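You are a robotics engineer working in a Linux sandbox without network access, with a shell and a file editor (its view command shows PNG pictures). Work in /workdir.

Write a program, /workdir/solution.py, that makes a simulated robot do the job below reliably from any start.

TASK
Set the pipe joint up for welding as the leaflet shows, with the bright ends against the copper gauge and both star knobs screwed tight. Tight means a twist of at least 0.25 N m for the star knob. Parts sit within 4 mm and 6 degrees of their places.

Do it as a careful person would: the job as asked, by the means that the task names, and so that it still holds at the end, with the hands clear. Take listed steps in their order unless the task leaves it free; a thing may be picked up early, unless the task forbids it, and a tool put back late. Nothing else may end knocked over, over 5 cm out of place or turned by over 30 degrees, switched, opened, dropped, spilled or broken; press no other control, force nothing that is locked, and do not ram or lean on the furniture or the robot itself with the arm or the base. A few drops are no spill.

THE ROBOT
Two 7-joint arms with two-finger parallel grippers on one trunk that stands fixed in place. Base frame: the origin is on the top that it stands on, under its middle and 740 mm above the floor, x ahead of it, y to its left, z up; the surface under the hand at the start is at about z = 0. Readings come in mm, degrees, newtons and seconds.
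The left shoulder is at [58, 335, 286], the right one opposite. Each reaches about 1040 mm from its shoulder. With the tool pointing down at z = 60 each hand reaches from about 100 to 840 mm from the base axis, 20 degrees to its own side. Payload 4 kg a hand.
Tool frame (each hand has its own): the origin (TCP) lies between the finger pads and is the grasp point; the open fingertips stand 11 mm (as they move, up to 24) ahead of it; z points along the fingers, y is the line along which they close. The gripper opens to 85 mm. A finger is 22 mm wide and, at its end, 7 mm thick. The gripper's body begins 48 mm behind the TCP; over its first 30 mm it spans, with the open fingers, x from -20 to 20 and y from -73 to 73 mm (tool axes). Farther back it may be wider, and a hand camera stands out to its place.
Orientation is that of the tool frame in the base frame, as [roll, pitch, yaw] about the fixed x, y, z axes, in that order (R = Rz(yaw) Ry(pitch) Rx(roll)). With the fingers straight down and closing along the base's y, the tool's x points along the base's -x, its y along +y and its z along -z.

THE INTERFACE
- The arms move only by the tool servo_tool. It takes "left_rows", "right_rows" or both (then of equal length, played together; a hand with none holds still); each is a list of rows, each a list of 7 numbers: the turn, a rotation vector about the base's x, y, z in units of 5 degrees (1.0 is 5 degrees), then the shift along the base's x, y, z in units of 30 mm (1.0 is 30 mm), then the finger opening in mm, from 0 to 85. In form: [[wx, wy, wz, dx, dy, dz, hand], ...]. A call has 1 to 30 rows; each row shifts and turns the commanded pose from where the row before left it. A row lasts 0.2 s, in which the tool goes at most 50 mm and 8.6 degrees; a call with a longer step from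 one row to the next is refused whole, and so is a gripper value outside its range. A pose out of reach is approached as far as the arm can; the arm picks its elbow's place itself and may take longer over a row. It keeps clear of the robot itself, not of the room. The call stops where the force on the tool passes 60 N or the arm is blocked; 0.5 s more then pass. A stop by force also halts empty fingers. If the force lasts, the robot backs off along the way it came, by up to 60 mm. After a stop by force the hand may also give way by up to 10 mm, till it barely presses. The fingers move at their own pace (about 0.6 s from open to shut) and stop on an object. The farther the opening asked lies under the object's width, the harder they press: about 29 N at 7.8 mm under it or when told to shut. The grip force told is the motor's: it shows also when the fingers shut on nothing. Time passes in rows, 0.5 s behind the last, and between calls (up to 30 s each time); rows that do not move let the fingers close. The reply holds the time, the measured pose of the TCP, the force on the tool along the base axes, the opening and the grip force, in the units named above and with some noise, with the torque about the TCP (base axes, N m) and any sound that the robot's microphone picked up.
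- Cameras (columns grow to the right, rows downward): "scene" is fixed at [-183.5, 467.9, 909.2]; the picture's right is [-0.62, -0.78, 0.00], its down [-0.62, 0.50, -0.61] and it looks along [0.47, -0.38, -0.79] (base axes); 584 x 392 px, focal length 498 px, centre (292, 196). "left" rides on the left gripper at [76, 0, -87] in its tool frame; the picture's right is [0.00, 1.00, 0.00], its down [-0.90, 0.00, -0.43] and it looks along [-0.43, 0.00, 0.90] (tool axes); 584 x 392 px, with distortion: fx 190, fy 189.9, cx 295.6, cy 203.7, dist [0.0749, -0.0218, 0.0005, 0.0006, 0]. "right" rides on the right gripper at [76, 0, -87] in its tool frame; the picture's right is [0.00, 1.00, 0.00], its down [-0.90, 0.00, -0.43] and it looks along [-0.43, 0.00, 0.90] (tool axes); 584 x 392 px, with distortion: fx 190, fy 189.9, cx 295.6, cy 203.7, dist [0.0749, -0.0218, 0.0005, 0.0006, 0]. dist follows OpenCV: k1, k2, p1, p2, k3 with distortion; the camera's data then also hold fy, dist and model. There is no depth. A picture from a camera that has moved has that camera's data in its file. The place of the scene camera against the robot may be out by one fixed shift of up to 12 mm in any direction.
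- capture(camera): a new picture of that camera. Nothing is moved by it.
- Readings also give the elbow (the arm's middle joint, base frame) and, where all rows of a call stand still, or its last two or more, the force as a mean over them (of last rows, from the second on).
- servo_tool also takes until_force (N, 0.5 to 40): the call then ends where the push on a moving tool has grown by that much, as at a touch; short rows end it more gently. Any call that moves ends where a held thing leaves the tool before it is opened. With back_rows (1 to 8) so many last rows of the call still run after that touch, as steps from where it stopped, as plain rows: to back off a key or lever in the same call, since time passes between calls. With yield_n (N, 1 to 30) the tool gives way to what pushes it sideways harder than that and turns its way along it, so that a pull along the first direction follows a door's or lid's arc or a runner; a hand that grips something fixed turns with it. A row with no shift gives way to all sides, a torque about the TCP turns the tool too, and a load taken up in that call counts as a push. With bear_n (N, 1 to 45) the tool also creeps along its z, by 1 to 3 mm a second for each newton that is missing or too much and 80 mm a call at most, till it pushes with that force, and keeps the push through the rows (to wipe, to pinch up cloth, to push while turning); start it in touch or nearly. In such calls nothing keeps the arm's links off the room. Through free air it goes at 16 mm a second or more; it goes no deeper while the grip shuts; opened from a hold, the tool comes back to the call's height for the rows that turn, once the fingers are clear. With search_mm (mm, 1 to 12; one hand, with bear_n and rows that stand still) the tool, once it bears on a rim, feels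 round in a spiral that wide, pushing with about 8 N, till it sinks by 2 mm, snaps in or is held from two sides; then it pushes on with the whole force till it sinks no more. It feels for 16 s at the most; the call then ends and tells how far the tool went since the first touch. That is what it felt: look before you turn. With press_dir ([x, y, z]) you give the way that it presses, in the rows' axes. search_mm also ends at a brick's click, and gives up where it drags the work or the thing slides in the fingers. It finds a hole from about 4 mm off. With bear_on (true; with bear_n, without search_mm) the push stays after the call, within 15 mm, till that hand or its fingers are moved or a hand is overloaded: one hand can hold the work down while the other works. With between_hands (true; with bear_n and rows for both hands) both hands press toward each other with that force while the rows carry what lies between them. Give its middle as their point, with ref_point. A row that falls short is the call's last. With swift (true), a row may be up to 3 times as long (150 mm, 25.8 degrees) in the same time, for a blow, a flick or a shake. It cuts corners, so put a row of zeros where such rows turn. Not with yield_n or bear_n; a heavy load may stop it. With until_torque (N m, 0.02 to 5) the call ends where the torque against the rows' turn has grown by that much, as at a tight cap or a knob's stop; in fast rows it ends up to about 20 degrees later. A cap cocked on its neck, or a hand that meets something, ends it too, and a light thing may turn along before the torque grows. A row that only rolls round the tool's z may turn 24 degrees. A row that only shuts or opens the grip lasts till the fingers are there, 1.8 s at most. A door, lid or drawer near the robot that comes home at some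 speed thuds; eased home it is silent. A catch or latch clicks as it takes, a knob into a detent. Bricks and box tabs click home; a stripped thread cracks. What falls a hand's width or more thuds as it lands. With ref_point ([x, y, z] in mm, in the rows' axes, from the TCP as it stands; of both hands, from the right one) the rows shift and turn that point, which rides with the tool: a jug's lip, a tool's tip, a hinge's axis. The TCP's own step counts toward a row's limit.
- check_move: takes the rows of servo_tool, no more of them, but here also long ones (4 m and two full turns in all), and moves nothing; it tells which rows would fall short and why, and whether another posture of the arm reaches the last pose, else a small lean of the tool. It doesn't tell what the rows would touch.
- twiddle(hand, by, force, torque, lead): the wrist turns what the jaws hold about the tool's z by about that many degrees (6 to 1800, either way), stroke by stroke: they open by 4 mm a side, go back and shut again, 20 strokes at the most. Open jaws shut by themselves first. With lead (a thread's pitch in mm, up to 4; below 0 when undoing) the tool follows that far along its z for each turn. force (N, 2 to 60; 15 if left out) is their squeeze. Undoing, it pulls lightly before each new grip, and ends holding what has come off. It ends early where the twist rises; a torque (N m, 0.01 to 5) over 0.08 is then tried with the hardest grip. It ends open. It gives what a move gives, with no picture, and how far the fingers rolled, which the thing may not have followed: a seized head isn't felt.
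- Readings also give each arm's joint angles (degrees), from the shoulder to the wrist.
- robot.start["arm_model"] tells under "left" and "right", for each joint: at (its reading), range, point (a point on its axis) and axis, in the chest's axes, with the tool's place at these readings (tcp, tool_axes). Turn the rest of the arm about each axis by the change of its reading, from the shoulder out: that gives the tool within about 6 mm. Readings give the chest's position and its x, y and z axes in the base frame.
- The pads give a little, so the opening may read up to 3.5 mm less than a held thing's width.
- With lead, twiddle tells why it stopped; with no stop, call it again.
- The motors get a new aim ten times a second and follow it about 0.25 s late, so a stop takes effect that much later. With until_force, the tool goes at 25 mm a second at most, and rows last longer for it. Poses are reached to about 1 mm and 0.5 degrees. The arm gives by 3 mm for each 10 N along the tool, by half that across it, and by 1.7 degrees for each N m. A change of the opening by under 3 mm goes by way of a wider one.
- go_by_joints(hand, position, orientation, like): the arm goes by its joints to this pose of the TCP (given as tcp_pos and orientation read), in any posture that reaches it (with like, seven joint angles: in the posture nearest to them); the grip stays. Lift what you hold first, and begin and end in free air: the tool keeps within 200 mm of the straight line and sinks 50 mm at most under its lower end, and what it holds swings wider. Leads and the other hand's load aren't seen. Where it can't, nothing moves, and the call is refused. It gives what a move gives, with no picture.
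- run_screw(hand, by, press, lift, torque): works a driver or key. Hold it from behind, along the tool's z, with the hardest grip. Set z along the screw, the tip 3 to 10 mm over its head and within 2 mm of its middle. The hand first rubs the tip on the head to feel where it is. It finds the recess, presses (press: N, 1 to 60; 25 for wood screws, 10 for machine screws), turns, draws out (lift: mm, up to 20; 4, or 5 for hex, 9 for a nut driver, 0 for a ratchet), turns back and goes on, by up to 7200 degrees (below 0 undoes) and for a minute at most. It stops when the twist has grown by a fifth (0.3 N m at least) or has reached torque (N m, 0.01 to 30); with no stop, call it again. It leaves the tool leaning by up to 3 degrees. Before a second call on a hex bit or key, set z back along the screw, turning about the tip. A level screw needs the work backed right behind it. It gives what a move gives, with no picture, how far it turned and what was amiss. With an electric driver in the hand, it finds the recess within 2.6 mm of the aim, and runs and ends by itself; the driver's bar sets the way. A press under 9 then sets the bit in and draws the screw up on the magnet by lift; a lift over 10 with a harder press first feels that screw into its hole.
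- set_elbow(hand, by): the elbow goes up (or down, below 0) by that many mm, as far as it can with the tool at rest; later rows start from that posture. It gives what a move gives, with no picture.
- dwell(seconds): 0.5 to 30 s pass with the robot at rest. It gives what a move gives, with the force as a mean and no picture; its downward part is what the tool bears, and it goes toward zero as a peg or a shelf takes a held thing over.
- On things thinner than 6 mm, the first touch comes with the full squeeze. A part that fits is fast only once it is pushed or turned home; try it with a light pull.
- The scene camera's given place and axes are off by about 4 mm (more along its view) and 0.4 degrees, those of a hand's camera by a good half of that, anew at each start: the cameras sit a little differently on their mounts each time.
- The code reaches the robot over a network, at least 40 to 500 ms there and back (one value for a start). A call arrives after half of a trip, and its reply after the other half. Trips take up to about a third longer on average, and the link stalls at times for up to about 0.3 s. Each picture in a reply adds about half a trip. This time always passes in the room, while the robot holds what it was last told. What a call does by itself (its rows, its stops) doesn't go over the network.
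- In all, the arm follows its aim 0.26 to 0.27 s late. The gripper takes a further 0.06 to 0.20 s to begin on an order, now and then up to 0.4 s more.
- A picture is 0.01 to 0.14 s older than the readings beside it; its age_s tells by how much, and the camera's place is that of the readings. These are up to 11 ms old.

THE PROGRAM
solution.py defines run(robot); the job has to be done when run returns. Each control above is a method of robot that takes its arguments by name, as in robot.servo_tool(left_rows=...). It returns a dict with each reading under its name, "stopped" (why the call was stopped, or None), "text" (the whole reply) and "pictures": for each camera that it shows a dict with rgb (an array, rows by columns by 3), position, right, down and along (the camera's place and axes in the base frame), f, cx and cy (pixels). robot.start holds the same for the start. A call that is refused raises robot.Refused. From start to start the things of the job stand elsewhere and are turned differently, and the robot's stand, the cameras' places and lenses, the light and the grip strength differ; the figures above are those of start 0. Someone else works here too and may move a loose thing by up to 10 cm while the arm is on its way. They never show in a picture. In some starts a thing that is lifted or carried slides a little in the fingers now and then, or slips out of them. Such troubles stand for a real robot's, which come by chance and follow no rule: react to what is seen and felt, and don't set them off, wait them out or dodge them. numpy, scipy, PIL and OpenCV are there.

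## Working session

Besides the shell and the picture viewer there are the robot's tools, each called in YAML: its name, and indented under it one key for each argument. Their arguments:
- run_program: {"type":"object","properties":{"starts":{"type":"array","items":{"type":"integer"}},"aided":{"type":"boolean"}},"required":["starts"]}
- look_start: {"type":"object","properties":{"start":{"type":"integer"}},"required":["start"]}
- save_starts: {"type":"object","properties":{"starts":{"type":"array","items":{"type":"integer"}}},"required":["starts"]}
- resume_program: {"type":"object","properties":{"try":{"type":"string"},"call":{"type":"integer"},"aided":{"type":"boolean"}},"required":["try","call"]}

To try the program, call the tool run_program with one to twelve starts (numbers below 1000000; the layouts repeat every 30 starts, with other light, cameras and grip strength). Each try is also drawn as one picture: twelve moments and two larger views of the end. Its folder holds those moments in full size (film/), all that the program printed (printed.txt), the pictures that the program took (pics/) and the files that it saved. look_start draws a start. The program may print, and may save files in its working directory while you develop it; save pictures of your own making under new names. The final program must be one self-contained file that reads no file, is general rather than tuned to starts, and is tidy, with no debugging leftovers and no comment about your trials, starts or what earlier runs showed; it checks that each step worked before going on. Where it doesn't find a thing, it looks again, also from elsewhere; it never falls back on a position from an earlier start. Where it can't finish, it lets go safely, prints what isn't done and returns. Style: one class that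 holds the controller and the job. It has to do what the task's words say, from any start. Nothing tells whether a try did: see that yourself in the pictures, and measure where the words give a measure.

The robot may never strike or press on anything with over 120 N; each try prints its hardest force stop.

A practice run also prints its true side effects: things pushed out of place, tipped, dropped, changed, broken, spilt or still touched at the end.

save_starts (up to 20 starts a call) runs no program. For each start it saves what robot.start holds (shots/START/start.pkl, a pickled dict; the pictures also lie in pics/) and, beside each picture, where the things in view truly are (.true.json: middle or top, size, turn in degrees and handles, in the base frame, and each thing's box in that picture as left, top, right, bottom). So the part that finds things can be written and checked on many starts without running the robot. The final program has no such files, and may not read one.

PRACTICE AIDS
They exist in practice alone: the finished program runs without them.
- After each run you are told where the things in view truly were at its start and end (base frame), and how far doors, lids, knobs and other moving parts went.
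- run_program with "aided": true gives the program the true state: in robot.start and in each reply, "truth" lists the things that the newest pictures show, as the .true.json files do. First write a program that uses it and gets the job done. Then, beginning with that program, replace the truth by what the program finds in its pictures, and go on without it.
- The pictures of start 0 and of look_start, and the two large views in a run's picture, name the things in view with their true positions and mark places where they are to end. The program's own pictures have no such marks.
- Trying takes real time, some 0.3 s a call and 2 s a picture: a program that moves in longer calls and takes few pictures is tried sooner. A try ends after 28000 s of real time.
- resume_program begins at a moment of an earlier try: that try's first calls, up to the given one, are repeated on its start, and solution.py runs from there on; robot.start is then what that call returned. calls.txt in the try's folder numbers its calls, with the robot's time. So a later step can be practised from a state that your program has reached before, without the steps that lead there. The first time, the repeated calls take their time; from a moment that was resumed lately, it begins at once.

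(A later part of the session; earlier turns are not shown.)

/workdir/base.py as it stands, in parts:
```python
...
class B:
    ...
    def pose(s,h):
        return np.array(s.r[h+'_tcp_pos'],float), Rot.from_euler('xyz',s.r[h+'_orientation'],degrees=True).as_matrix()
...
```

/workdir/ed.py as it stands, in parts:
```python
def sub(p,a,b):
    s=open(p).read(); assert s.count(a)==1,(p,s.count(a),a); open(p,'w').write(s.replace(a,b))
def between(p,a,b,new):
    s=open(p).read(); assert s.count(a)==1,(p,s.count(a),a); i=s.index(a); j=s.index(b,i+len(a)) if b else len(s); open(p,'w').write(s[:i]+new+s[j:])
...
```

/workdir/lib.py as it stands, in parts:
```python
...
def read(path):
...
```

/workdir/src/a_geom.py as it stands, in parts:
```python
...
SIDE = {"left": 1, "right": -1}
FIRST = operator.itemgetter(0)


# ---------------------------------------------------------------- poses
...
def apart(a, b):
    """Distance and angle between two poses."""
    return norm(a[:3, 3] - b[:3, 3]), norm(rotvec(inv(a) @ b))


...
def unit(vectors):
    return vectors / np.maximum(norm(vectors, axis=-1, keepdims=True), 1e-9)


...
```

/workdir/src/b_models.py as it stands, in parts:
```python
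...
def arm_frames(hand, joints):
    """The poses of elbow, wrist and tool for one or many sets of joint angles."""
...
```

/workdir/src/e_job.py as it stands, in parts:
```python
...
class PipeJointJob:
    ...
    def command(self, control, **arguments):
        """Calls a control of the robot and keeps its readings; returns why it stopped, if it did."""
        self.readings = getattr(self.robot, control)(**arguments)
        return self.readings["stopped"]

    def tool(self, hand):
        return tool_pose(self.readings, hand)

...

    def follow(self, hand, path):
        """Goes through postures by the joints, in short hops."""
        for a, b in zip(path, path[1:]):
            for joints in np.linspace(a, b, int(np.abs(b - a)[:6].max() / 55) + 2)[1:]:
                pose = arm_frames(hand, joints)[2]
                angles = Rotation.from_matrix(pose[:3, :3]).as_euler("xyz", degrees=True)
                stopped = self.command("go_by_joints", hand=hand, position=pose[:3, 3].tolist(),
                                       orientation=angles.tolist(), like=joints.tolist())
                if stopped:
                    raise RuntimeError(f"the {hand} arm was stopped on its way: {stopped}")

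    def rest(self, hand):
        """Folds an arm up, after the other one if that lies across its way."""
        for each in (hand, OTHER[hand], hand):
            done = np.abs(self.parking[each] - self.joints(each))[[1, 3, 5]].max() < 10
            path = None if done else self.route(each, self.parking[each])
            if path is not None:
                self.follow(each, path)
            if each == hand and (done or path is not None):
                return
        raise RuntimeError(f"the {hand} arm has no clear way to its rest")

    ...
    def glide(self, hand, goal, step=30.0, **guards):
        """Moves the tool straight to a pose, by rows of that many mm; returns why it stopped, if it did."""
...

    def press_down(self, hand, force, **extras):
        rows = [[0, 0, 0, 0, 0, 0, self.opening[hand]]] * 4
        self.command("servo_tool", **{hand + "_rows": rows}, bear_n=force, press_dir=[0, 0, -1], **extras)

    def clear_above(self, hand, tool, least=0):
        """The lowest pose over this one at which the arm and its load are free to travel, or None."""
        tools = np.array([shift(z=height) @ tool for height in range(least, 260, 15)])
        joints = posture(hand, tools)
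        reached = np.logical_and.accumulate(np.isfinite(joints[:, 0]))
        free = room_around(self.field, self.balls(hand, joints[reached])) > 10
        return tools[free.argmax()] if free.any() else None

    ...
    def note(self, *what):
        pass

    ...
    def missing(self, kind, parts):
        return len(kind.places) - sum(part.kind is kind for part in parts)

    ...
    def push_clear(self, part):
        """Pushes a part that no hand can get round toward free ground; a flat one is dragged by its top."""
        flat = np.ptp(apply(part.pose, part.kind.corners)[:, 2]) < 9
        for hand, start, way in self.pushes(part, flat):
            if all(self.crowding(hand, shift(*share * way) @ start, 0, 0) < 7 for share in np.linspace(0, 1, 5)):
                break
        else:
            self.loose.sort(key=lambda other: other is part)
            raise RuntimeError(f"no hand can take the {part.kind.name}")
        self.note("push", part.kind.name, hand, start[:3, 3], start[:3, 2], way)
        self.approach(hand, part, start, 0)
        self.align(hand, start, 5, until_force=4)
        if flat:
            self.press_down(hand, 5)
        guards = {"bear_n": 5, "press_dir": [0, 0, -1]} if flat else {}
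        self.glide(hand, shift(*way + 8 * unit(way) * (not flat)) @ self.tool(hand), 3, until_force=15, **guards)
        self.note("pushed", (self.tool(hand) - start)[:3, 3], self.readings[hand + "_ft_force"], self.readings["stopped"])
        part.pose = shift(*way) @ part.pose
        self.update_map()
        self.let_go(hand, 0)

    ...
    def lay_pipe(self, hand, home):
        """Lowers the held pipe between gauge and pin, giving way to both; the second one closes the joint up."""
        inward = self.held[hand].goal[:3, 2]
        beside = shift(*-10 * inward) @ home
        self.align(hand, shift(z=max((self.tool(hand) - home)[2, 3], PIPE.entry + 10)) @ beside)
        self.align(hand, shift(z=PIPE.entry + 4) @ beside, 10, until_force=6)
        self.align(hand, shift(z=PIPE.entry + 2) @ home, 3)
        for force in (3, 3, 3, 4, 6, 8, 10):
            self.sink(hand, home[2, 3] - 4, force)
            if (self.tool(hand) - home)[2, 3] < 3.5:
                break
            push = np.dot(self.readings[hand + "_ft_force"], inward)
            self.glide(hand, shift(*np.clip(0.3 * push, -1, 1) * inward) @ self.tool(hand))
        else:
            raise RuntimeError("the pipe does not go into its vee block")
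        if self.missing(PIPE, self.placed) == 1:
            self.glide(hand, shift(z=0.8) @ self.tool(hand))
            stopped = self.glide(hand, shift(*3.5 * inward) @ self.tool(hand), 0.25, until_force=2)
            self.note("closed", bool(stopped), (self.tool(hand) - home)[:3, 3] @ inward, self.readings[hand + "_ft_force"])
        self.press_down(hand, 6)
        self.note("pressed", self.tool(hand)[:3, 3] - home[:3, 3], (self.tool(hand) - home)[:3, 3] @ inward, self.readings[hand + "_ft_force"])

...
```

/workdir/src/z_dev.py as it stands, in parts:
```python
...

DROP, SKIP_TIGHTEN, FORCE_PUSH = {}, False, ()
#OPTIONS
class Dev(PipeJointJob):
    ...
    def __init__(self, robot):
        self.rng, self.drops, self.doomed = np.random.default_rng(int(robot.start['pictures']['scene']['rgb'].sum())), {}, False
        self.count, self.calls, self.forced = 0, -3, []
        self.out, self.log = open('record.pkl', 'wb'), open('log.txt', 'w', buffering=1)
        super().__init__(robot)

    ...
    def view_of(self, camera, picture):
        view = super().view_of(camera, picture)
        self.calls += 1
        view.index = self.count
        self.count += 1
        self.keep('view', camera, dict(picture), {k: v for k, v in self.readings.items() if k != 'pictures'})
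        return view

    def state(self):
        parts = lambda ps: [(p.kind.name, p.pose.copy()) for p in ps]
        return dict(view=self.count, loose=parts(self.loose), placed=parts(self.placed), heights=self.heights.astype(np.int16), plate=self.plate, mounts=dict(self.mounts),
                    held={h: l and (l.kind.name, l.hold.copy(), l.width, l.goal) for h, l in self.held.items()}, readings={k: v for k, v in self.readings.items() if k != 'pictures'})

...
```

resume_program:
  try: "014_start34"
  call: 267

```text
start 34: the program ran to its end; ended at 612 s after 40 calls; force stops 0; side effects: pipe end b is still touched; picture: runs/015_start34/film.png
truly, at the start (base frame, mm): gold vee block middle [396.0, 412.0, 23.0], turned -134.0 degrees; red stop pin middle [196.0, 293.0, 31.0], turned 36.0 degrees; steel pipe end middle [359.0, 210.0, 30.0], turned 0.0 degrees; blue clamp strap middle [440.0, 210.0, 25.0], turned 0.0 degrees; gold vee block middle [535.0, -338.0, 23.0], turned 88.0 degrees; red stop pin middle [317.0, -481.0, 31.0], turned 14.0 degrees; steel pipe end middle [359.0, -310.0, 30.0], turned 180.0 degrees; blue clamp strap middle [440.0, -310.0, 25.0], turned 0.0 degrees; copper gap gauge middle [440.0, 320.0, 57.0], turned -90.0 degrees; star knob middle [208.0, 406.0, 11.0], turned -179.0 degrees; star knob middle [202.0, -374.0, 11.0], turned -61.0 degrees; leaflet middle [626.0, -24.0, 133.0], turned -89.0 degrees; fixture plate middle [365.0, -50.0, 60.0], turned -90.0 degrees; fixture parts board middle [370.0, 250.0, 14.0], turned -90.0 degrees; fixture parts board middle [370.0, -350.0, 14.0], turned -90.0 degrees
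truly, at the end (base frame, mm): gold vee block middle [350.0, -1.0, 37.0], turned 90.0 degrees; red stop pin middle [350.0, -175.0, 45.0], turned 56.0 degrees; steel pipe end middle [359.0, 210.0, 30.0], turned 0.0 degrees; blue clamp strap middle [440.0, 210.0, 25.0], turned 0.0 degrees; gold vee block middle [350.0, -100.0, 37.0], turned 91.0 degrees; red stop pin middle [350.0, 76.0, 45.0], turned 161.0 degrees; steel pipe end middle [350.0, 5.0, 73.0], turned -10.0 degrees; blue clamp strap middle [440.0, -310.0, 25.0], turned 0.0 degrees; copper gap gauge middle [350.0, -53.0, 77.0], turned -90.0 degrees; star knob middle [208.0, 406.0, 11.0], turned -179.0 degrees; star knob middle [202.0, -374.0, 11.0], turned -61.0 degrees; fixture plate middle [365.0, -50.0, 60.0], turned -90.0 degrees; fixture parts board middle [370.0, 250.0, 14.0], turned -90.0 degrees; leaflet middle [626.0, -24.0, 133.0], turned -89.0 degrees; fixture parts board middle [370.0, -350.0, 14.0], turned -90.0 degrees
right [350.4  30.4  87.3]
[0.  0.2 0.3] [-0.7 -0.4 -3.2] [0.  0.2 0.3] [-0.3 -0.6 -4.3] [0.08 0.01 0.03] 
[0.7 0.6 1.5] [ 0.4 -0.7 -3. ] [0.5 0.6 1.4] [ 0.8  0.1 -3.4] [0.05 0.03 0.  ] 
[ 0.2 -1.3  1.2] [-0.6 -0.4 -3.8] [ 0.2 -1.1  1.1] [ 0.1  0.4 -3.3] [0.07 0.03 0.  ] 
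[ 0.2 -1.1  1.1] [ 0.   0.6 -3.4] [ 0.2 -1.1  1.1] [-0.7  0.6 -2.7] [ 0.07 -0.01  0.02] 
[ 0.3 -0.9  2.3] [ 0.2  0.  -3. ] [ 0.3 -0.9  2.2] [ 0.  -0.3 -4.3] [ 0.06  0.   -0.01] 
[ 0.7 -1.7  1.8] [ 0.3  0.1 -2.5] [ 0.7 -1.6  1.9] [-0.2  0.8 -2.3] [0.06 0.01 0.01] 
[ 0.7 -1.6  1.9] [ 0.1  0.  -4.4] [ 0.7 -1.6  1.9] [-0.7  0.5 -3. ] [ 0.09 -0.02 -0.02] 
[ 0.7 -1.6  1.9] [-0.1 -0.1 -3.6] [ 0.7 -1.6  1.9] [ 0.7 -1.  -3.1] [ 0.09 -0.02 -0.01] 
[ 0.1 -2.8  1.7] [-0.1  1.  -2.9] [ 0.1 -2.8  1.7] [-0.8  0.3 -2.6] [ 0.07 -0.03  0.  ] 
[ 0.1 -2.8  1.7] [-0.7  0.2 -3. ] [ 0.1 -2.8  1.7] [ 0.6  1.2 -3. ] [ 0.11 -0.01  0.04] 
[ 0.4 -3.   1.8] [-0.9  2.4 -3.2] [ 0.4 -2.9  1.8] [-0.1  1.9 -3.7] [ 0.22  0.02 -0.08] 
[ 0.5 -2.9  1.8] [-1.   2.8 -3.3] [ 0.5 -2.9  1.8] [-0.7  1.3 -3.3] [ 0.18  0.04 -0.02] 
[ 0.3 -3.   2. ] [ 0.5  3.2 -4.2] [ 0.2 -3.   2. ] [-0.5  3.5 -3.6] [ 0.23 -0.02  0.03] 
[ 0.2 -3.   2. ] [ 0.5  3.1 -3.8] [ 0.2 -3.   2.1] [-0.2  2.9 -3. ] [ 0.23 -0.04  0.  ] 
[ 0.1 -3.2  2.5] [-0.1  4.4 -3.6] [ 0.1 -3.2  2.6] [-0.2  4.1 -3.8] [ 0.24 -0.03 -0.01] 
[ 0.1 -3.2  2.6] [-0.8  3.3 -4.5] [ 0.1 -3.2  2.6] [-0.3  4.  -3.7] [ 0.25 -0.01  0.  ] 
[0.2 0.2 1.9] [-0.2  0.2 -3.4] [0.2 0.3 2. ] [-0.8  0.4 -3.6] [ 0.11 -0.01  0.  ] 
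[-0.1 -3.   1.8] [-0.1  0.9 -3.1] [-0.1 -3.   1.8] [ 0.8  0.3 -3.4] [0.14 0.01 0.03] stopped in row 19 (right hand): the force on the tool change
[ 0.  -0.6  2. ] [-0.6 -0.2 -3.6] [ 0.1 -0.6  2. ] [ 0.8  0.4 -3. ] [0.08 0.01 0.01] 
[ 0.3 -3.   2.3] [ 0.1  1.3 -2.9] [ 0.3 -3.   2.3] [-0.5  0.3 -3.6] [0.09 0.01 0.04] stopped in row 23 (right hand): the force on the tool change
```

```bash
cd /workdir && cat > solution.py <<'E'
import numpy as np
np.set_printoptions(suppress=True, precision=2)
def run(robot):
    r = robot.start
    hand = 'left' if r['left_opening'] < 60 and r['left_tcp_pos'][2] < 120 else 'right'
    inward = np.array([0, 1.0, 0])
    p0 = np.array(r[hand + '_tcp_pos']); print(hand, p0)
    def show():
        t = robot.capture(camera='scene').get('truth', [])
        print('   ', [(x['name'][:12], x.get('centre') or x.get('middle')) for x in t if any(k in x['name'] for k in ('pipe', 'gauge', 'pin'))])
    def go(d, n=1, op=0, **k):
        r = robot.servo_tool(**{hand + '_rows': [[0, 0, 0, *(np.array(d) / 30 / n), op]] * n}, **k)
        s = r['stopped']; a = np.array(r[hand + '_tcp_pos']) - p0; f = np.array(r[hand + '_ft_force'])
        r = robot.dwell(seconds=1)
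        print(r['time_s'], a, f, np.array(r[hand + '_tcp_pos']) - p0, np.array(r[hand + '_ft_force']), np.array(r[hand + '_wrist_torque']), (s or '')[:60])
        show()
    show()
    go([0, 0, 0], 6, bear_n=3, press_dir=list(inward))
    go([0, 0, 0], 6, bear_n=6, press_dir=list(inward))
    go([0, 0, 0], 6, bear_n=6, press_dir=list(inward))
    go([0, 0, 0], 2, op=49)
    go([0, 0, 40], 4, op=49)
E
```

```text
(no output)
```

resume_program:
  try: "014_start34"
  call: 310
  aided: true

```text
start 34: the program ran to its end; ended at 665 s after 16 calls; force stops 0; side effects: none; picture: runs/016_start34/film.png
truly, at the start (base frame, mm): gold vee block middle [396.0, 412.0, 23.0], turned -134.0 degrees; red stop pin middle [196.0, 293.0, 31.0], turned 36.0 degrees; steel pipe end middle [359.0, 210.0, 30.0], turned 0.0 degrees; blue clamp strap middle [440.0, 210.0, 25.0], turned 0.0 degrees; gold vee block middle [535.0, -338.0, 23.0], turned 88.0 degrees; red stop pin middle [317.0, -481.0, 31.0], turned 14.0 degrees; steel pipe end middle [359.0, -310.0, 30.0], turned 180.0 degrees; blue clamp strap middle [440.0, -310.0, 25.0], turned 0.0 degrees; copper gap gauge middle [440.0, 320.0, 57.0], turned -90.0 degrees; star knob middle [208.0, 406.0, 11.0], turned -179.0 degrees; star knob middle [202.0, -374.0, 11.0], turned -61.0 degrees; leaflet middle [626.0, -24.0, 133.0], turned -89.0 degrees; fixture plate middle [365.0, -50.0, 60.0], turned -90.0 degrees; fixture parts board middle [370.0, 250.0, 14.0], turned -90.0 degrees; fixture parts board middle [370.0, -350.0, 14.0], turned -90.0 degrees
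truly, at the end (base frame, mm): gold vee block middle [351.0, 0.0, 37.0], turned 90.0 degrees; red stop pin middle [350.0, -175.0, 45.0], turned 56.0 degrees; steel pipe end middle [351.0, -106.0, 70.0], turned -180.0 degrees; blue clamp strap middle [440.0, 210.0, 25.0], turned 0.0 degrees; gold vee block middle [351.0, -100.0, 37.0], turned 90.0 degrees; red stop pin middle [350.0, 76.0, 45.0], turned 161.0 degrees; steel pipe end middle [351.0, 9.0, 70.0], turned 0.0 degrees; blue clamp strap middle [440.0, -310.0, 25.0], turned 0.0 degrees; copper gap gauge middle [350.0, -49.0, 78.0], turned -90.0 degrees; star knob middle [208.0, 406.0, 11.0], turned -179.0 degrees; star knob middle [202.0, -374.0, 11.0], turned -61.0 degrees; fixture plate middle [365.0, -50.0, 60.0], turned -90.0 degrees; fixture parts board middle [370.0, -350.0, 14.0], turned -90.0 degrees; leaflet middle [626.0, -24.0, 133.0], turned -89.0 degrees; fixture parts board middle [370.0, 250.0, 14.0], turned -90.0 degrees
left [ 349.6 -129.2   86.2]
    [('red stop pin', [350.0, -175.0, 45.0]), ('steel pipe e', [350.0, -107.0, 71.0]), ('red stop pin', [350.0, 76.0, 45.0]), ('steel pipe e', [351.0, 8.0, 70.0]), ('copper gap g', [350.0, -50.0, 78.0])]
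648.3 [0.8 1.7 0.1] [-0.5 -3.  -3.3] [0.8 1.7 0.1] [-0.2 -3.5 -4.2] [-0.21  0.01  0.04] 
    [('red stop pin', [350.0, -175.0, 45.0]), ('steel pipe e', [350.0, -105.0, 71.0]), ('red stop pin', [350.0, 76.0, 45.0]), ('steel pipe e', [351.0, 8.0, 70.0]), ('copper gap g', [350.0, -48.0, 78.0])]
652.4 [0.8 2.1 0.9] [-0.5 -7.1 -3.1] [0.8 2.1 0.9] [-0.6 -6.9 -3.1] [-0.31 -0.06  0.06] 
    [('red stop pin', [350.0, -175.0, 45.0]), ('steel pipe e', [350.0, -105.0, 72.0]), ('red stop pin', [350.0, 76.0, 45.0]), ('steel pipe e', [351.0, 9.0, 70.0]), ('copper gap g', [350.0, -48.0, 78.0])]
656.6 [0.8 2.1 1. ] [ 0.8 -5.6 -4.1] [0.8 2.2 1.1] [ 0.5 -6.9 -3.8] [-0.31  0.03  0.05] 
    [('red stop pin', [350.0, -175.0, 45.0]), ('steel pipe e', [350.0, -105.0, 72.0]), ('red stop pin', [350.0, 76.0, 45.0]), ('steel pipe e', [351.0, 9.0, 70.0]), ('copper gap g', [350.0, -48.0, 78.0])]
660.7 [1.  2.1 0.8] [-0.7  0.6  0.6] [1.  2.1 0.9] [0.1 0.4 0. ] [-0.01  0.02  0.04] 
    [('red stop pin', [350.0, -175.0, 45.0]), ('steel pipe e', [351.0, -106.0, 70.0]), ('red stop pin', [350.0, 76.0, 45.0]), ('steel pipe e', [351.0, 9.0, 70.0]), ('copper gap g', [350.0, -49.0, 78.0])]
664.5 [ 0.9  5.6 40.3] [-0.4 -0.1 -0.5] [ 0.9  5.5 39.8] [-0.6  0.   0. ] [ 0.   -0.02  0.01] 
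    [('red stop pin', [350.0, -175.0, 45.0]), ('steel pipe e', [351.0, -106.0, 70.0]), ('red stop pin', [350.0, 76.0, 45.0]), ('steel pipe e', [351.0, 9.0, 70.0]), ('copper gap g', [350.0, -49.0, 78.0])]
```

```bash
cd /workdir && python3 - <<'E'
s=open('solution.py').read()
s=s[:s.index("    go([0, 0, 0], 6, bear_n=3")]+'''    go([0, 0, 0], 4, bear_n=3, press_dir=list(inward))
    go([0, 0, 0], 4, bear_n=6, press_dir=list(0.5 * inward + (0, 0, -1)))
    go([0, 0, 0], 2, op=49)
    go([0, 0, 40], 4, op=49)
'''
open('solution.py','w').write(s)
E
```

```text
(no output)
```

resume_program:
  try: "014_start34"
  call: 310
  aided: true

```text
start 34: the program ran to its end; ended at 660 s after 13 calls; force stops 0; side effects: none; picture: runs/017_start34/film.png
truly, at the start (base frame, mm): gold vee block middle [396.0, 412.0, 23.0], turned -134.0 degrees; red stop pin middle [196.0, 293.0, 31.0], turned 36.0 degrees; steel pipe end middle [359.0, 210.0, 30.0], turned 0.0 degrees; blue clamp strap middle [440.0, 210.0, 25.0], turned 0.0 degrees; gold vee block middle [535.0, -338.0, 23.0], turned 88.0 degrees; red stop pin middle [317.0, -481.0, 31.0], turned 14.0 degrees; steel pipe end middle [359.0, -310.0, 30.0], turned 180.0 degrees; blue clamp strap middle [440.0, -310.0, 25.0], turned 0.0 degrees; copper gap gauge middle [440.0, 320.0, 57.0], turned -90.0 degrees; star knob middle [208.0, 406.0, 11.0], turned -179.0 degrees; star knob middle [202.0, -374.0, 11.0], turned -61.0 degrees; leaflet middle [626.0, -24.0, 133.0], turned -89.0 degrees; fixture plate middle [365.0, -50.0, 60.0], turned -90.0 degrees; fixture parts board middle [370.0, 250.0, 14.0], turned -90.0 degrees; fixture parts board middle [370.0, -350.0, 14.0], turned -90.0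 degrees
truly, at the end (base frame, mm): gold vee block middle [351.0, 0.0, 37.0], turned 90.0 degrees; red stop pin middle [350.0, -175.0, 45.0], turned 56.0 degrees; steel pipe end middle [350.0, -106.0, 70.0], turned 180.0 degrees; blue clamp strap middle [440.0, 210.0, 25.0], turned 0.0 degrees; gold vee block middle [350.0, -100.0, 37.0], turned 90.0 degrees; red stop pin middle [350.0, 76.0, 45.0], turned 161.0 degrees; steel pipe end middle [351.0, 8.0, 70.0], turned 0.0 degrees; blue clamp strap middle [440.0, -310.0, 25.0], turned 0.0 degrees; copper gap gauge middle [350.0, -49.0, 78.0], turned -90.0 degrees; star knob middle [208.0, 406.0, 11.0], turned -179.0 degrees; star knob middle [202.0, -374.0, 11.0], turned -61.0 degrees; fixture plate middle [365.0, -50.0, 60.0], turned -90.0 degrees; fixture parts board middle [370.0, -350.0, 14.0], turned -90.0 degrees; leaflet middle [626.0, -24.0, 133.0], turned -89.0 degrees; fixture parts board middle [370.0, 250.0, 14.0], turned -90.0 degrees
left [ 349.6 -129.2   86.2]
    [('red stop pin', [350.0, -175.0, 45.0]), ('steel pipe e', [350.0, -107.0, 71.0]), ('red stop pin', [350.0, 76.0, 45.0]), ('steel pipe e', [351.0, 8.0, 70.0]), ('copper gap g', [350.0, -50.0, 78.0])]
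647.9 [1.1 1.6 0.6] [-0.4 -3.  -2.9] [1.1 1.6 0.6] [-0.1 -3.5 -3.7] [-0.18  0.01  0.03] 
    [('red stop pin', [350.0, -175.0, 45.0]), ('steel pipe e', [351.0, -105.0, 72.0]), ('red stop pin', [350.0, 76.0, 45.0]), ('steel pipe e', [351.0, 8.0, 70.0]), ('copper gap g', [350.0, -48.0, 78.0])]
651.6 [ 1.   1.7 -0.2] [-1.5 -6.5  1.4] [ 0.9  1.7 -0.4] [-0.9 -5.1  0.9] [0.02 0.01 0.1 ] 
    [('red stop pin', [350.0, -175.0, 45.0]), ('steel pipe e', [351.0, -105.0, 71.0]), ('red stop pin', [350.0, 76.0, 45.0]), ('steel pipe e', [351.0, 8.0, 70.0]), ('copper gap g', [350.0, -48.0, 78.0])]
655.6 [ 1.   1.7 -0.3] [ 0.7  0.7 -0.4] [ 0.9  1.7 -0.3] [-0.6 -0.2  1. ] [0.03 0.   0.  ] 
    [('red stop pin', [350.0, -175.0, 45.0]), ('steel pipe e', [350.0, -106.0, 70.0]), ('red stop pin', [350.0, 76.0, 45.0]), ('steel pipe e', [351.0, 8.0, 70.0]), ('copper gap g', [350.0, -49.0, 78.0])]
659.4 [ 0.7  5.5 36.4] [ 0.2 -0.4  0.1] [ 0.7  5.7 35.9] [ 0.   0.3 -0.5] [-0.02  0.02 -0.01] 
    [('red stop pin', [350.0, -175.0, 45.0]), ('steel pipe e', [350.0, -106.0, 70.0]), ('red stop pin', [350.0, 76.0, 45.0]), ('steel pipe e', [351.0, 8.0, 70.0]), ('copper gap g', [350.0, -49.0, 78.0])]
```

```bash
cd /workdir && cp -r src /tmp/src_v4 && python3 - <<'E'
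from ed import *
between(J,'    def follow(self, hand, path):','    def rest(self, hand):','''    def follow(self, hand, path):
        """Goes through postures by the joints, in short hops; a hop that is refused is made in straight bits."""
        for a, b in zip(path, path[1:]):
            hops = np.linspace(a, b, int(np.abs(b - a)[:6].max() / 55) + 2)
            for start, joints in zip(hops, hops[1:]):
                *bits, pose = arm_frames(hand, np.linspace(start, joints, 7)[1:])[2]
                angles = Rotation.from_matrix(pose[:3, :3]).as_euler("xyz", degrees=True)
                try:
                    stopped = self.command("go_by_joints", hand=hand, position=pose[:3, 3].tolist(),
                                           orientation=angles.tolist(), like=joints.tolist())
                except self.robot.Refused as refusal:
                    self.note("refused", refusal, hand, self.joints(hand), joints)
                    stopped = next(filter(None, (self.glide(hand, bit, until_force=10) for bit in bits + [pose])), None)
                if stopped or apart(self.tool(hand), pose)[0] > 20:
                    raise RuntimeError(f"the {hand} arm was stopped on its way: {stopped}")

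''')
between(J,'    def press_down(self, hand, force, **extras):','    def clear_above(','''    def press(self, hand, force, direction=DOWN, **extras):
        rows = [[0, 0, 0, 0, 0, 0, self.opening[hand]]] * 4
        self.command("servo_tool", **{hand + "_rows": rows}, bear_n=force, press_dir=unit(direction).tolist(), **extras)

''')
s=open(J).read().replace('self.press_down(','self.press('); open(J,'w').write(s)
between(J,'        if self.missing(PIPE, self.placed) == 1:','        self.note("pressed", self.tool(hand)[:3, 3] - home[:3, 3], (self.tool','''        closes = self.missing(PIPE, self.placed) == 1
        if closes:
            self.press(hand, 3, inward)
            self.note("closed", (self.tool(hand) - home)[:3, 3] @ inward, self.readings[hand + "_ft_force"])
        self.press(hand, 6, DOWN + closes * inward / 2)
''')
sub(J,'"press_dir": [0, 0, -1]} if flat','"press_dir": DOWN.tolist()} if flat')
sub(G,'FIRST = operator.itemgetter(0)\n','FIRST = operator.itemgetter(0)\nDOWN = np.array([0.0, 0.0, -1.0])\n')
E
cat ed.py; grep -n "press" src/*.py | cut -c1-170; cat build.py
```

```text
def sub(p,a,b):
    s=open(p).read(); assert s.count(a)==1,(p,s.count(a),a); open(p,'w').write(s.replace(a,b))
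def between(p,a,b,new):
    s=open(p).read(); assert s.count(a)==1,(p,s.count(a),a); i=s.index(a); j=s.index(b,i+len(a)) if b else len(s); open(p,'w').write(s[:i]+new+s[j:])
G,M,V,W,J,D=['src/'+n+'.py' for n in 'a_geom b_models c_vision d_world e_job z_dev'.split()]
src/e_job.py:157:    def press(self, hand, force, direction=DOWN, **extras):
src/e_job.py:159:        self.command("servo_tool", **{hand + "_rows": rows}, bear_n=force, press_dir=unit(direction).tolist(), **extras)
src/e_job.py:584:            self.press(hand, 5)
src/e_job.py:585:        guards = {"bear_n": 5, "press_dir": DOWN.tolist()} if flat else {}
src/e_job.py:624:            self.press(hand, force, **extras)
src/e_job.py:625:            self.note("pressed", extras, self.tool(hand)[:3, 3] - home[:3, 3], self.readings[hand + "_ft_force"])
src/e_job.py:647:            self.press(hand, 3, inward)
src/e_job.py:649:        self.press(hand, 6, DOWN + closes * inward / 2)
src/e_job.py:650:        self.note("pressed", self.tool(hand)[:3, 3] - home[:3, 3], (self.tool(hand) - home)[:3, 3] @ inward, self.readings[hand + "_ft_force"])
src/e_job.py:720:        self.press(hand, 4)
src/e_job.py:783:            self.press(hand, 5)
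src/z_dev.py:4:np.set_printoptions(suppress=True, precision=1, linewidth=200)
import sys,glob
fs=[f for f in sorted(glob.glob('src/*.py')) if 'dev' in sys.argv or 'z_dev' not in f]
s=''.join(open(f).read() for f in fs)
if len(sys.argv)>2: s=s.replace('#OPTIONS',sys.argv[2])
open('solution.py','w').write(s)
```

```bash
cd /workdir && cat src/c_vision.py src/d_world.py
```

```text
# ---------------------------------------------------------------- colours and masks

TABLE_TINT = np.array([0.825, 1.0, 0.875])


def table_pixels(rgb):
    colours = rgb.reshape(-1, 3).astype(float) + 4
    green = np.log(colours[:, 1] / np.sqrt(colours[:, 0] * colours[:, 2]))
    return colours[(green > 0.1) & (green < 0.25) & (colours[:, 1] > np.maximum(colours[:, 0] * 1.08, 60))]


def colour_maps(rgb, gains):
    """For each colour, how much every pixel is of it (0 to 255); "bright" is a log brightness."""
    def above(value, limit, width):
        return np.clip(0.5 + (value - limit) / (2 * width), 0, 1)

    smooth = cv2.GaussianBlur(rgb, (0, 0), 0.7)
    burnt = above(smooth.min(2), 225, 20)[..., None]
    logs = np.log(smooth * (gains + (1 - gains) * burnt) + 5).astype(np.float32)
    warm, yellow = logs[..., 0] - logs[..., 1], logs[..., 1] - logs[..., 2]
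    gold, red, green = yellow - 1.3 * np.abs(warm), warm - 1.2 * yellow, 0.8 * warm - 0.6 * yellow
    shares = {
        "gold": above(gold, 0.4, 0.12),
        "red": above(red, 0.25, 0.15) * above(warm, 0.3, 0.1),
        "copper": above(warm, 0.37, 0.08) * above(-red, -0.18, 0.1) * above(-gold, -0.25, 0.1),
        "blue": above(-yellow - 0.5 * warm, 0.25, 0.1) * above(-yellow, 0.08, 0.08),
        "grey": above(green, -0.11, 0.04) * above(-np.hypot(warm, yellow), -0.21, 0.07),
        "table": above(-np.hypot(warm + 0.17, yellow - 0.12), -0.1, 0.02),
        "wood": above(-np.hypot(1.4 * (warm - 0.18), yellow - 0.36), -0.18, 0.02)}
    shares["silver"] = shares["grey"] * above(logs[..., 1] - np.median(logs[..., 1]), 0.3, 0.15)
    maps = {colour: np.round(255 * share).astype(np.uint8) for colour, share in shares.items()}
    return {**maps, "bright": 1.5 * np.log(rgb.mean(2) + 10).astype(np.float32)}


def silhouette(view, solids, grow=0):
    """A mask of convex solids of the base frame."""
    mask = np.zeros(view.rgb.shape[:2], np.uint8)
    for solid in solids:
        ahead = solid[(solid - view.pose[:3, 3]) @ view.pose[:3, 2] > 12]
        if len(ahead) > 2:
            cv2.fillConvexPoly(mask, cv2.convexHull(np.round(project(view, ahead) * 8).astype(np.int32)), 1, shift=3)
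    return cv2.dilate(mask, disc(grow)) > 0


def disc(radius):
    return cv2.getStructuringElement(cv2.MORPH_ELLIPSE, (2 * radius + 1, 2 * radius + 1))


def robot_solids(readings, camera):
    """What of the robot can stand in a camera's view."""
    ball = lathe([(0.5, -0.9), (1, -0.3), (1, 0.3), (0.5, 0.9)], count=8)
    solids = []
    for hand in HANDS:
        own = hand == camera
        shapes = hand_solids(readings[hand + "_opening"])
        solids += [apply(tool_pose(readings, hand), solid) for solid in (shapes[:-2] if own else shapes)]
        centres = arm_balls(hand, readings[hand + "_joint angles"])[0][:10 if own else 17]
        solids += [np.vstack([a + 55 * ball, b + 55 * ball]) for a, b in zip(centres, centres[1:])]
    return solids + STANDS


def screened(views, solids):
    """The views, with these convex solids known to hide what lies behind them."""
    screens = [ConvexHull(solid).equations for solid in solids]
    return [SimpleNamespace(**{**vars(view), "screens": screens}) for view in views]


def visible(view, points):
    clear = sample(view.free, project(view, points)) > 0.99
    for planes in view.screens:
        start, end = (ends @ planes[:, :3].T + planes[:, 3] + 0.3 for ends in (points, view.pose[:3, 3]))
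        crossing = start / np.where(start == end, 1e-9, start - end)
        clear &= np.where(start >= end, crossing, 0).max(1).clip(0) >= np.where(start < end, crossing, 1).min(1)
    return clear


def patches(mask, least):
    """The mask without its patches of fewer pixels than that."""
    _, labels, stats, _ = cv2.connectedComponentsWithStats(mask.astype(np.uint8), connectivity=4)
    return (stats[:, cv2.CC_STAT_AREA] >= least)[labels] & mask


# ---------------------------------------------------------------- finding the plate

def dark_spots(view):
    """The places at the plate's height where a view shows a dark spot of a hole's size."""
    grid = np.stack(np.meshgrid(np.arange(0, 950, 2.0), np.arange(-900, 800, 2.0), PLATE_TOP, indexing="ij"), -1)[:, :, 0]
    pixels = project(view, grid)
    bright = cv2.GaussianBlur(sample(view.colours["bright"], pixels), (0, 0), 1.0)
    rim = disc(7) - np.pad(disc(6), 1)
    contrast = cv2.erode(bright, rim) - cv2.dilate(bright, disc(1))
    on_grey = cv2.filter2D(sample(view.colours["grey"] & view.free, pixels), -1, rim / rim.sum()) > 0.6
    return grid[(contrast > 0.35) & (contrast == cv2.dilate(contrast, disc(8))) & on_grey]


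def guess_plate(views):
    """The plate's pose from the grid of its holes, or None."""
    face = box(np.linspace(-68, 98, 9), np.linspace(-143, 143, 13), (0,))
    best, best_score = None, 12
    for view in views:
        spots = dark_spots(view)
        for a, b in itertools.permutations(spots, 2):
            if abs(norm(b - a) - 50) > 3:
                continue
            frame = shift(*a) @ turn(z=heading(b - a) - 90)
            local = apply(inv(frame), spots)
            for hole in HOLES:
                distance = norm((local + hole)[:, None] - HOLES[None], axis=2)
                matched = (distance.min(0) < 5).sum()
                if matched < 8 or matched + 10 <= best_score:
                    continue
                pose = frame @ shift(*-hole)
                points = apply(pose, face)
                grey = (2 * sample(view.colours["grey"], project(view, points)) - 1) * visible(view, points)
                score = matched + 10 * grey.mean() - 0.1 * np.minimum(distance.min(0), 5).mean()
                if score > best_score:
                    best, best_score = pose, score
    return best


def measure_holes(view, plate):
    """The holes that a view shows whole, and the pixels of their middles."""
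    patch = np.stack(np.meshgrid(np.arange(-20, 20.1, 0.5), np.arange(-20, 20.1, 0.5), 0, indexing="ij"), -1)[:, :, 0]
    grey = view.rgb.mean(2, dtype=np.float32)
    holes, pixels = [], []
    for hole in HOLES:
        where = project(view, apply(plate, hole + patch))
        shade = sample(grey, where)
        labels = ndimage.label(shade < (np.median(shade) + np.percentile(shade, 5)) / 2)[0]
        near = labels[28:53, 28:53]
        if not near.any():
            continue
        spot = labels == np.bincount(near[near > 0]).argmax()
        middle = patch[spot].mean(0)
        distance = norm(patch - middle, axis=2)
        whole = sample(view.free, where)[distance < HOLE_RADIUS + 2].min() > 0.99
        if whole and distance[spot].max() < HOLE_RADIUS + 1 and distance[~spot].min() > HOLE_RADIUS - 1.5:
            holes.append(hole)
            pixels.append(project(view, apply(plate, hole + middle)))
    return np.reshape(holes, (-1, 3)), np.reshape(pixels, (-1, 2))


# ---------------------------------------------------------------- finding the parts

def outline(kind, pose, view):
    """The edges that a part should show: (colour, points of the part, outward normals in the picture)."""
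    def seen(points):
        return project(view, apply(pose, points))

    def normals_of(points, tangents, inward):
        along = unit(seen(points + 0.05 * unit(tangents)) - seen(points))
        normals = np.c_[along[:, 1], -along[:, 0]]
        return normals * np.where((normals * inward).sum(1) > 0, -1, 1)[:, None]

    rims = [solid[cv2.convexHull(seen(solid).astype(np.float32), returnPoints=False).ravel()]
            for solid, _ in kind.solids]
    rims = [np.vstack([rim, rim[:1]]) for rim in rims]
    polygons = [seen(rim) for rim in rims]
    edges = []
    for index, (rim, polygon) in enumerate(zip(rims, polygons)):
        length = np.r_[0, np.cumsum(norm(np.diff(polygon, axis=0), axis=1) + 1e-6)]
        count = int(np.clip(length[-1] / 2.5, 16, 110))
        stations = (np.arange(count) + 0.5) * length[-1] / count
        side = np.searchsorted(length, stations) - 1
        tangents = rim[side + 1] - rim[side]
        points = rim[side] + tangents * ((stations - length[side]) / np.diff(length)[side])[:, None]
        normals = normals_of(points, tangents, polygon[:-1].mean(0) - seen(points))
        beyond = seen(points) + 1.5 * normals
        bare = np.ones(count, bool)
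        for other in polygons[:index] + polygons[index + 1:]:
            sides, offsets = np.diff(other, axis=0), beyond[:, None] - other[:-1]
            cross = sides[:, 0] * offsets[..., 1] - sides[:, 1] * offsets[..., 0]
            bare &= (cross.min(1) < 0) & (cross.max(1) > 0)
        edges.append((kind.solids[index][1], points[bare], normals[bare]))
    eye = apply(inv(pose), view.pose[:3, 3])
    for mark in kind.marks:
        shown = (unit(eye - mark.points) * unit(mark.facing)).sum(1) > 0.3
        tangents = np.roll(mark.points, 1, 0) - np.roll(mark.points, -1, 0)
        normals = normals_of(mark.points, tangents, seen(mark.points + mark.inward) - seen(mark.points))
        edges.append(("bright", mark.points[shown], normals[shown]))
    hidden_below = HOLDER_TOP + 9 if kind is GAUGE and abs(pose[2, 2]) > 0.9 else -np.inf
    clear = [visible(view, apply(pose, points)) & (apply(pose, points)[:, 2] > hidden_below) for _, points, _ in edges]
    return [(colour, points[keep], normals[keep]) for (colour, points, normals), keep in zip(edges, clear) if keep.any()]


def probe_edges(view, colour, pixels, normals, reach):
    """Along each normal, where the colour ends: the offset, how sure that is, and the colour's step there."""
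    offsets = np.arange(-2 * reach - 5, 2 * reach + 6) / 2
    where = pixels[:, None] + offsets[None, :, None] * normals[:, None]
    shade, rgb = sample(view.colours[colour], where), 255 * sample(view.rgb, where)
    step = np.clip(ndimage.correlate1d(shade, np.array([1, 1, 1, 0, 0, 0, -1, -1, -1]) / 3, axis=1), 0, 1)
    slope = norm(np.roll(rgb, 1, 1) - np.roll(rgb, -1, 1), axis=2)
    strength = (step + 0.12 * (colour != "bright")) * (np.minimum(slope, 25) + 5 if reach > 3 else slope)
    strength *= (sample(view.free, where) > 0.99) * np.exp(-0.5 * (offsets / reach) ** 2) * (np.abs(offsets) <= reach)
    rows, peak = np.arange(len(pixels)), np.clip(strength.argmax(1), 2, len(offsets) - 3)
    sure = np.minimum(strength[rows, peak] / 12, 1)
    peak += np.stack([slope[rows, peak + k] for k in (-1, 0, 1)]).argmax(0) - 1
    before, at, after = (slope[rows, peak + k] for k in (-1, 0, 1))
    fraction = np.clip(0.5 * (after - before) / np.maximum(2 * at - before - after, 1e-3), -0.5, 0.5)
    return offsets[peak] + fraction / 2, sure, step[rows, peak]


def fit(kind, pose, views, spread, axes=None, reaches=(10, 10, 6, 4, 2, 2, 2)):
    """Moves a part until its edges lie on those of the pictures.

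    spread: how far it may shift along and turn about the three axes (those of the base, if none are given).
    """
    pivot = shift(*middle_of(kind, pose))
    if axes is not None:
        pivot[:3, :3] = axes[:3, :3]
    local, spread, six = inv(pivot) @ pose, np.array(spread, float), np.zeros(6)
    for reach in reaches:
        now = pivot @ nudge(six) @ local
        varied = [pivot @ nudge(six + 0.05 * step) @ local for step in np.eye(6)]
        slopes, gaps, weights = [np.zeros((0, 6))], [np.zeros(0)], [np.zeros(0)]
        for view in views:
            for colour, points, normals in outline(kind, now, view):
                pixels = project(view, np.stack([apply(each, points) for each in [now] + varied]))
                offset, sure, _ = probe_edges(view, colour, pixels[0], normals, reach)
                slopes.append(((pixels[1:] - pixels[0]) * normals).sum(2).T / 0.05)
                gaps.append(offset)
                weights.append(sure * (1.0 if colour in (kind.colour, "bright") else 0.3))
        slopes, gaps, weights = np.vstack(slopes), np.concatenate(gaps), np.concatenate(weights)
        change = np.zeros(6)
        for scale in (0.6 * reach, 0.3 * reach, 0.2 * reach):
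            trust = weights / (1 + ((gaps - slopes @ change) / scale) ** 2)
            change = np.linalg.solve(slopes.T * trust @ slopes + np.diag(spread ** -2),
                                     slopes.T @ (trust * gaps) - six / spread ** 2)
        six += change
    return pivot @ nudge(six) @ local


def agreement(kind, pose, views):
    """How well (0 to 1) the pictures bear a pose out; views that hardly show the part do not count."""
    body = [apply(pose, solid) for solid, colour in kind.solids if colour == kind.colour]
    pegs = [apply(pose, solid[:32].mean(0)) for solid, colour in kind.solids if colour != kind.colour]
    scores = []
    for view, past_body in zip(views, screened(views, body)):
        edges, marks = [], []
        for colour, points, normals in outline(kind, pose, view):
            offset, sure, step = probe_edges(view, colour, project(view, apply(pose, points)), normals, 2)
            hit = np.minimum(step / 0.4 + 0.5 * sure * (colour != "bright"), 1) * np.exp(-0.5 * (offset / 1.1) ** 4)
            (marks if colour == "bright" else edges).extend(hit)
        if len(edges) < 10:
            continue
        score = np.mean(edges)
        if kind.marks:
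            score = 0.75 * score + 0.25 * (np.mean(marks) if len(marks) >= 5 else 0.5)
        if pegs:
            absent = sample(view.colours[kind.colour], project(view, pegs)) * visible(past_body, np.array(pegs))
            score -= 0.25 * absent.mean()
        scores.append(score)
    return float(np.mean((sorted(scores, reverse=True) + [0.3, 0.3])[:max(2, len(scores) - 1)]))


def fit_in_fingers(kind, guesses, pads, views):
    """The likeliest pose of a held part, with its score: near one of the guesses, or slid down and swung in the pads."""
    slid = [shift(z=-sink) @ pads @ turn(y=swing) @ inv(pads) @ guesses[-1]
            for sink, swing in itertools.product((0, 8, 16, 24), (0, -13, 13, -28, 28, -45, 45))]
    best = -np.inf, 0, None
    for start in guesses[:-1] + slid:
        pose = fit(kind, start, views, (3, 0.4, 4, 0.5, 5, 0.5), pads)
        score = agreement(kind, pose, views * (2 if len(views) == 1 else 1))
        best = max(best, (score - 0.002 * sum(misplaced(kind, pose, guesses[-1])), score, pose), key=FIRST)
        if best[0] > 0.7:
            break
    return best[1:]


def blobs(view, points, colour):
    """The middle pixels of patches that have a colour and about the size of a thing made of these points."""
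    mask = ((view.colours[colour] & view.free) > 127).astype(np.uint8)
    if colour in ("iron", "silver"):
        mask = cv2.morphologyEx(mask, cv2.MORPH_OPEN, disc(2))
    _, _, stats, middles = cv2.connectedComponentsWithStats(cv2.morphologyEx(mask, cv2.MORPH_CLOSE, disc(1)))
    face = np.sort(np.ptp(points, axis=0))[1:].prod()
    for area, pixel in zip(stats[1:, cv2.CC_STAT_AREA], middles[1:]):
        if area >= 25:
            ball = on_level(view, pixel, 30) + 10 * np.vstack([np.eye(3), -np.eye(3), circle(1, 0, count=8)])
            size = area * 260 / max(cv2.contourArea(cv2.convexHull(project(view, ball).astype(np.float32))), 1e-3)
            if 0.2 * face < size < 4 * face:
                yield pixel


def rest_poses(kind, ups, views, pixel, points, colour):
    """The ways to lie behind a pixel of the first view in which these points of a part cover most of their colour."""
    middle, best = centre(points), []
    inner = 0.85 * points[::len(points) // 70 + 1] + 0.15 * middle
    for up in ups:
        laid = about(2, np.arange(0, 360, 12)) @ raising(up) @ shift(*-middle)
        drop = apply(laid[0], kind.corners)[:, 2].min()
        poses = np.vstack([shift(*on_level(views[0], pixel, floor - drop)[0]) @ laid for floor in range(0, 91, 10)])
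        clouds = [project(view, apply(poses, inner)) for view in views]
        shares = np.array([((sample(view.colours[colour], cloud) - 0.5) * sample(view.free, cloud)).mean(1)
                           for view, cloud in zip(views, clouds)])
        shares = shares.clip(-0.1) * np.r_[2, np.ones(len(views) - 1)][:, None]
        index = shares.sum(0).argmax()
        sizes = [cv2.contourArea(cv2.convexHull(cloud[index].astype(np.float32))) ** 0.5 for cloud in clouds]
        if shares[:, index].sum() > 0.3:
            best.append((shares[:, index] @ sizes, poses[index]))
    for match, pose in sorted(best, key=FIRST)[-4:]:
        if match > 0.5 * max(map(FIRST, best)):
            yield pose
            turned = shift(*apply(pose, middle)) @ turn(z=180) @ shift(*-apply(pose, middle)) @ pose
            if misplaced(kind, turned, pose)[1] > 20:
                yield turned


def nearest_views(views, point, count=4):
    shown = [view for view in views if visible(view, point + box((-8, 8), (-8, 8), (0,))).any()]
    return sorted(shown, key=lambda view: norm(view.pose[:3, 3] - point))[:count]


def search(kind, views, newest, wanted, thorough, hints=()):
    """The parts of a kind that so many newest views show at spots for which wanted(spot) holds, the surest first.

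    A thorough search also finds parts that lean on something, and grey ones on the grey plate. hints: likely poses.
    """
    def best_of(poses):
        parts = [part_at(kind, levelled(kind, pose), agreement(kind, pose, nearest_views(views, middle_of(kind, pose))))
                 for pose in poses if -8 < apply(pose, kind.corners)[:, 2].min() < 115]
        return sorted(parts, key=lambda part: -part.score)[:1]

    found = best_of(fit(kind, pose, views, (8, 8, 8, 4, 4, 4)) for pose in hints)
    for tell, view in itertools.product(kind.tells[:None if thorough else 1], views[-newest:]):
        for pixel in blobs(view, *tell):
            spot = on_level(view, pixel, 30)[0]
            if not wanted(spot) or sum(part.score > 0.7 and norm(
                    project(view, apply(part.pose, centre(tell[0]))) - pixel) < 12 for part in found) > 1:
                continue
            others = [view] + [other for other in nearest_views(views, spot) if other is not view][:3]
            found += best_of(fit(kind, pose, others, (15, 15, 15, tilt, tilt, 15))
                             for ups, tilt in [(kind.ups, 4)] + [(kind.leans, 12)] * thorough
                             for pose in rest_poses(kind, ups, others, pixel, *tell))
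    found.sort(key=lambda part: -part.score)
    return [part for rank, part in enumerate(found) if not any(overlap(part, better) for better in found[:rank])]


# ---------------------------------------------------------------- the bench as a map of heights

MAP_CORNER = np.array([-320.0, -1024.0])
CELL, VOXEL = 4, 16
CELLS = MAP_CORNER + CELL * (np.moveaxis(np.indices((320, 500)), 0, -1) + 0.5)
LEVELS = (0, 9, 18, 30, 45, 60, 80, 105, 135, 170, 210)
UNSEEN, WALL = 280, 1000


def solids_of(parts):
    return [apply(part.pose, solid) for part in parts for solid, _ in part.kind.solids]


def floor_seen(view, plate, parts):
    """For each pixel, the height of the table, board or plate that it shows, or would but for the parts."""
    wood, table = (view.colours[colour] > 127 for colour in ("wood", "table"))
    ground = patches(cv2.dilate((wood | table).astype(np.uint8), disc(1)) > 0, 2500)
    floor = np.select([patches(table, 60) & ground, patches(wood, 150) & ground], [0, BOARD_TOP], WALL)
    fixture = [apply(plate, solid) for solid in [PLATE] + FITTINGS if plate is not None]
    covered = silhouette(view, solids_of(parts) + fixture, 2)
    foreign = cv2.morphologyEx(((floor == WALL) & ~covered).astype(np.uint8), cv2.MORPH_OPEN, disc(2)) > 0
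    unknown = ((floor == WALL) & ~foreign) | covered | (view.free == 0)
    floor = floor[tuple(ndimage.distance_transform_edt(unknown, return_distances=False, return_indices=True))]
    return np.select([view.free == 0, silhouette(view, fixture[:1])], [WALL, PLATE_TOP], floor)


def carve(heights, view, plate=None, parts=()):
    """Lowers the map wherever the view sees past a height to the floor behind."""
    floor = np.pad(floor_seen(view, plate, parts), 1, constant_values=WALL)
    near = norm(CELLS - view.pose[:2, 3], axis=2) < 1.6 * view.pose[2, 3]
    for level in LEVELS:
        open_cells = np.nonzero(near & (heights > level))
        pixels = project(view, np.c_[CELLS[open_cells], np.full(len(open_cells[0]), level)])
        column, row = np.clip(np.round(pixels).astype(int) + 1, 0, np.array(floor.shape[::-1]) - 1).T
        heights[tuple(index[floor[row, column] <= level] for index in open_cells)] = level


def bench_of(heights):
    """The cells over the table and round the robot; walls may stand anywhere else."""
    table = patches(cv2.morphologyEx((heights == 0).astype(np.uint8), cv2.MORPH_OPEN, disc(3)) > 0, 400)
    robot = np.vstack([circle(135, 0, *SHOULDER[hand][:2]) for hand in HANDS] + [circle(200, 0)])
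    corners = np.vstack([np.argwhere(table), (robot[:, :2] - MAP_CORNER) / CELL]).astype(np.int32)
    return cv2.fillConvexPoly(np.zeros(heights.shape, np.uint8), cv2.convexHull(corners[:, ::-1].copy()), 1) > 0


def relief(heights, solids):
    """A map of heights by the millimetre, with the walls and these convex solids on it."""
    fine = np.where(bench_of(heights), heights, WALL).astype(np.float32).repeat(CELL, 0).repeat(CELL, 1)
    for solid in solids:
        low, high = (np.clip(corner[:2] - MAP_CORNER, 0, fine.shape).astype(int) for corner in (solid.min(0), solid.max(0) + 1))
        window = np.s_[low[0]:high[0], low[1]:high[1]]
        planes = ConvexHull(solid).equations
        rise = np.where(np.abs(planes[:, 2]) < 1e-4, 1e-4, planes[:, 2])
        z = -((np.moveaxis(np.mgrid[window], 0, -1) + MAP_CORNER + 0.5) @ planes[:, :2].T + planes[:, 3]) / rise
        top, bottom = z[..., rise > 0].min(-1), z[..., rise < 0].max(-1)
        fine[window] = np.maximum(fine[window], np.where(top >= bottom, top, 0))
    return fine


def height_under(fine, points):
    cells = np.clip((points[..., :2] - MAP_CORNER).astype(int), 0, np.array(fine.shape) - 1)
    return fine[cells[..., 0], cells[..., 1]]


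def over(fine, points):
    """Whether all the points of a set, or of each of many sets, are clear of the map."""
    return (points[..., 2] > height_under(fine, points) + 1.5).all(-1)


def distance_field(fine):
    """For each voxel over the bench, how far the nearest thing is."""
    coarse = fine.reshape(fine.shape[0] // VOXEL, VOXEL, -1, VOXEL).max((1, 3))
    return VOXEL * (ndimage.distance_transform_edt(coarse[..., None] < VOXEL * np.arange(60)) - 0.5)


def room_around(field, balls):
    """The least gap between one or many sets of balls and the things on the bench."""
    voxels = np.moveaxis((balls[0] - np.r_[MAP_CORNER, 0]) / VOXEL - 0.5, -1, 0)
    return (ndimage.map_coordinates(field, voxels, order=1, mode="nearest") - balls[1]).min(-1)
```

```bash
cd /workdir && python3 - <<'E'
from ed import *
sub(D,"DROP, SKIP_TIGHTEN, FORCE_PUSH = {}, False, ()","DROP, SKIP_TIGHTEN, FORCE_PUSH, REFUSE = {}, False, (), 0")
sub(D,"        self.calls += 1\n        stopped = super()","        if control == 'go_by_joints' and self.rng2.random() < REFUSE: raise self.robot.Refused('injected')\n        self.calls += 1\n        stopped = super()")
sub(D,"        self.count, self.calls, self.forced = 0, -3, []","        self.count, self.calls, self.forced, self.rng2 = 0, -3, [], np.random.default_rng(self.rng.bit_generator.state['state']['state'] % 1000)")
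E
python3 build.py dev "DROP, REFUSE = {k.name: 0.3 for k in LEAFLET_ORDER}, 0.015" && python3 -c "import solution"
```

```text
(no output)
```

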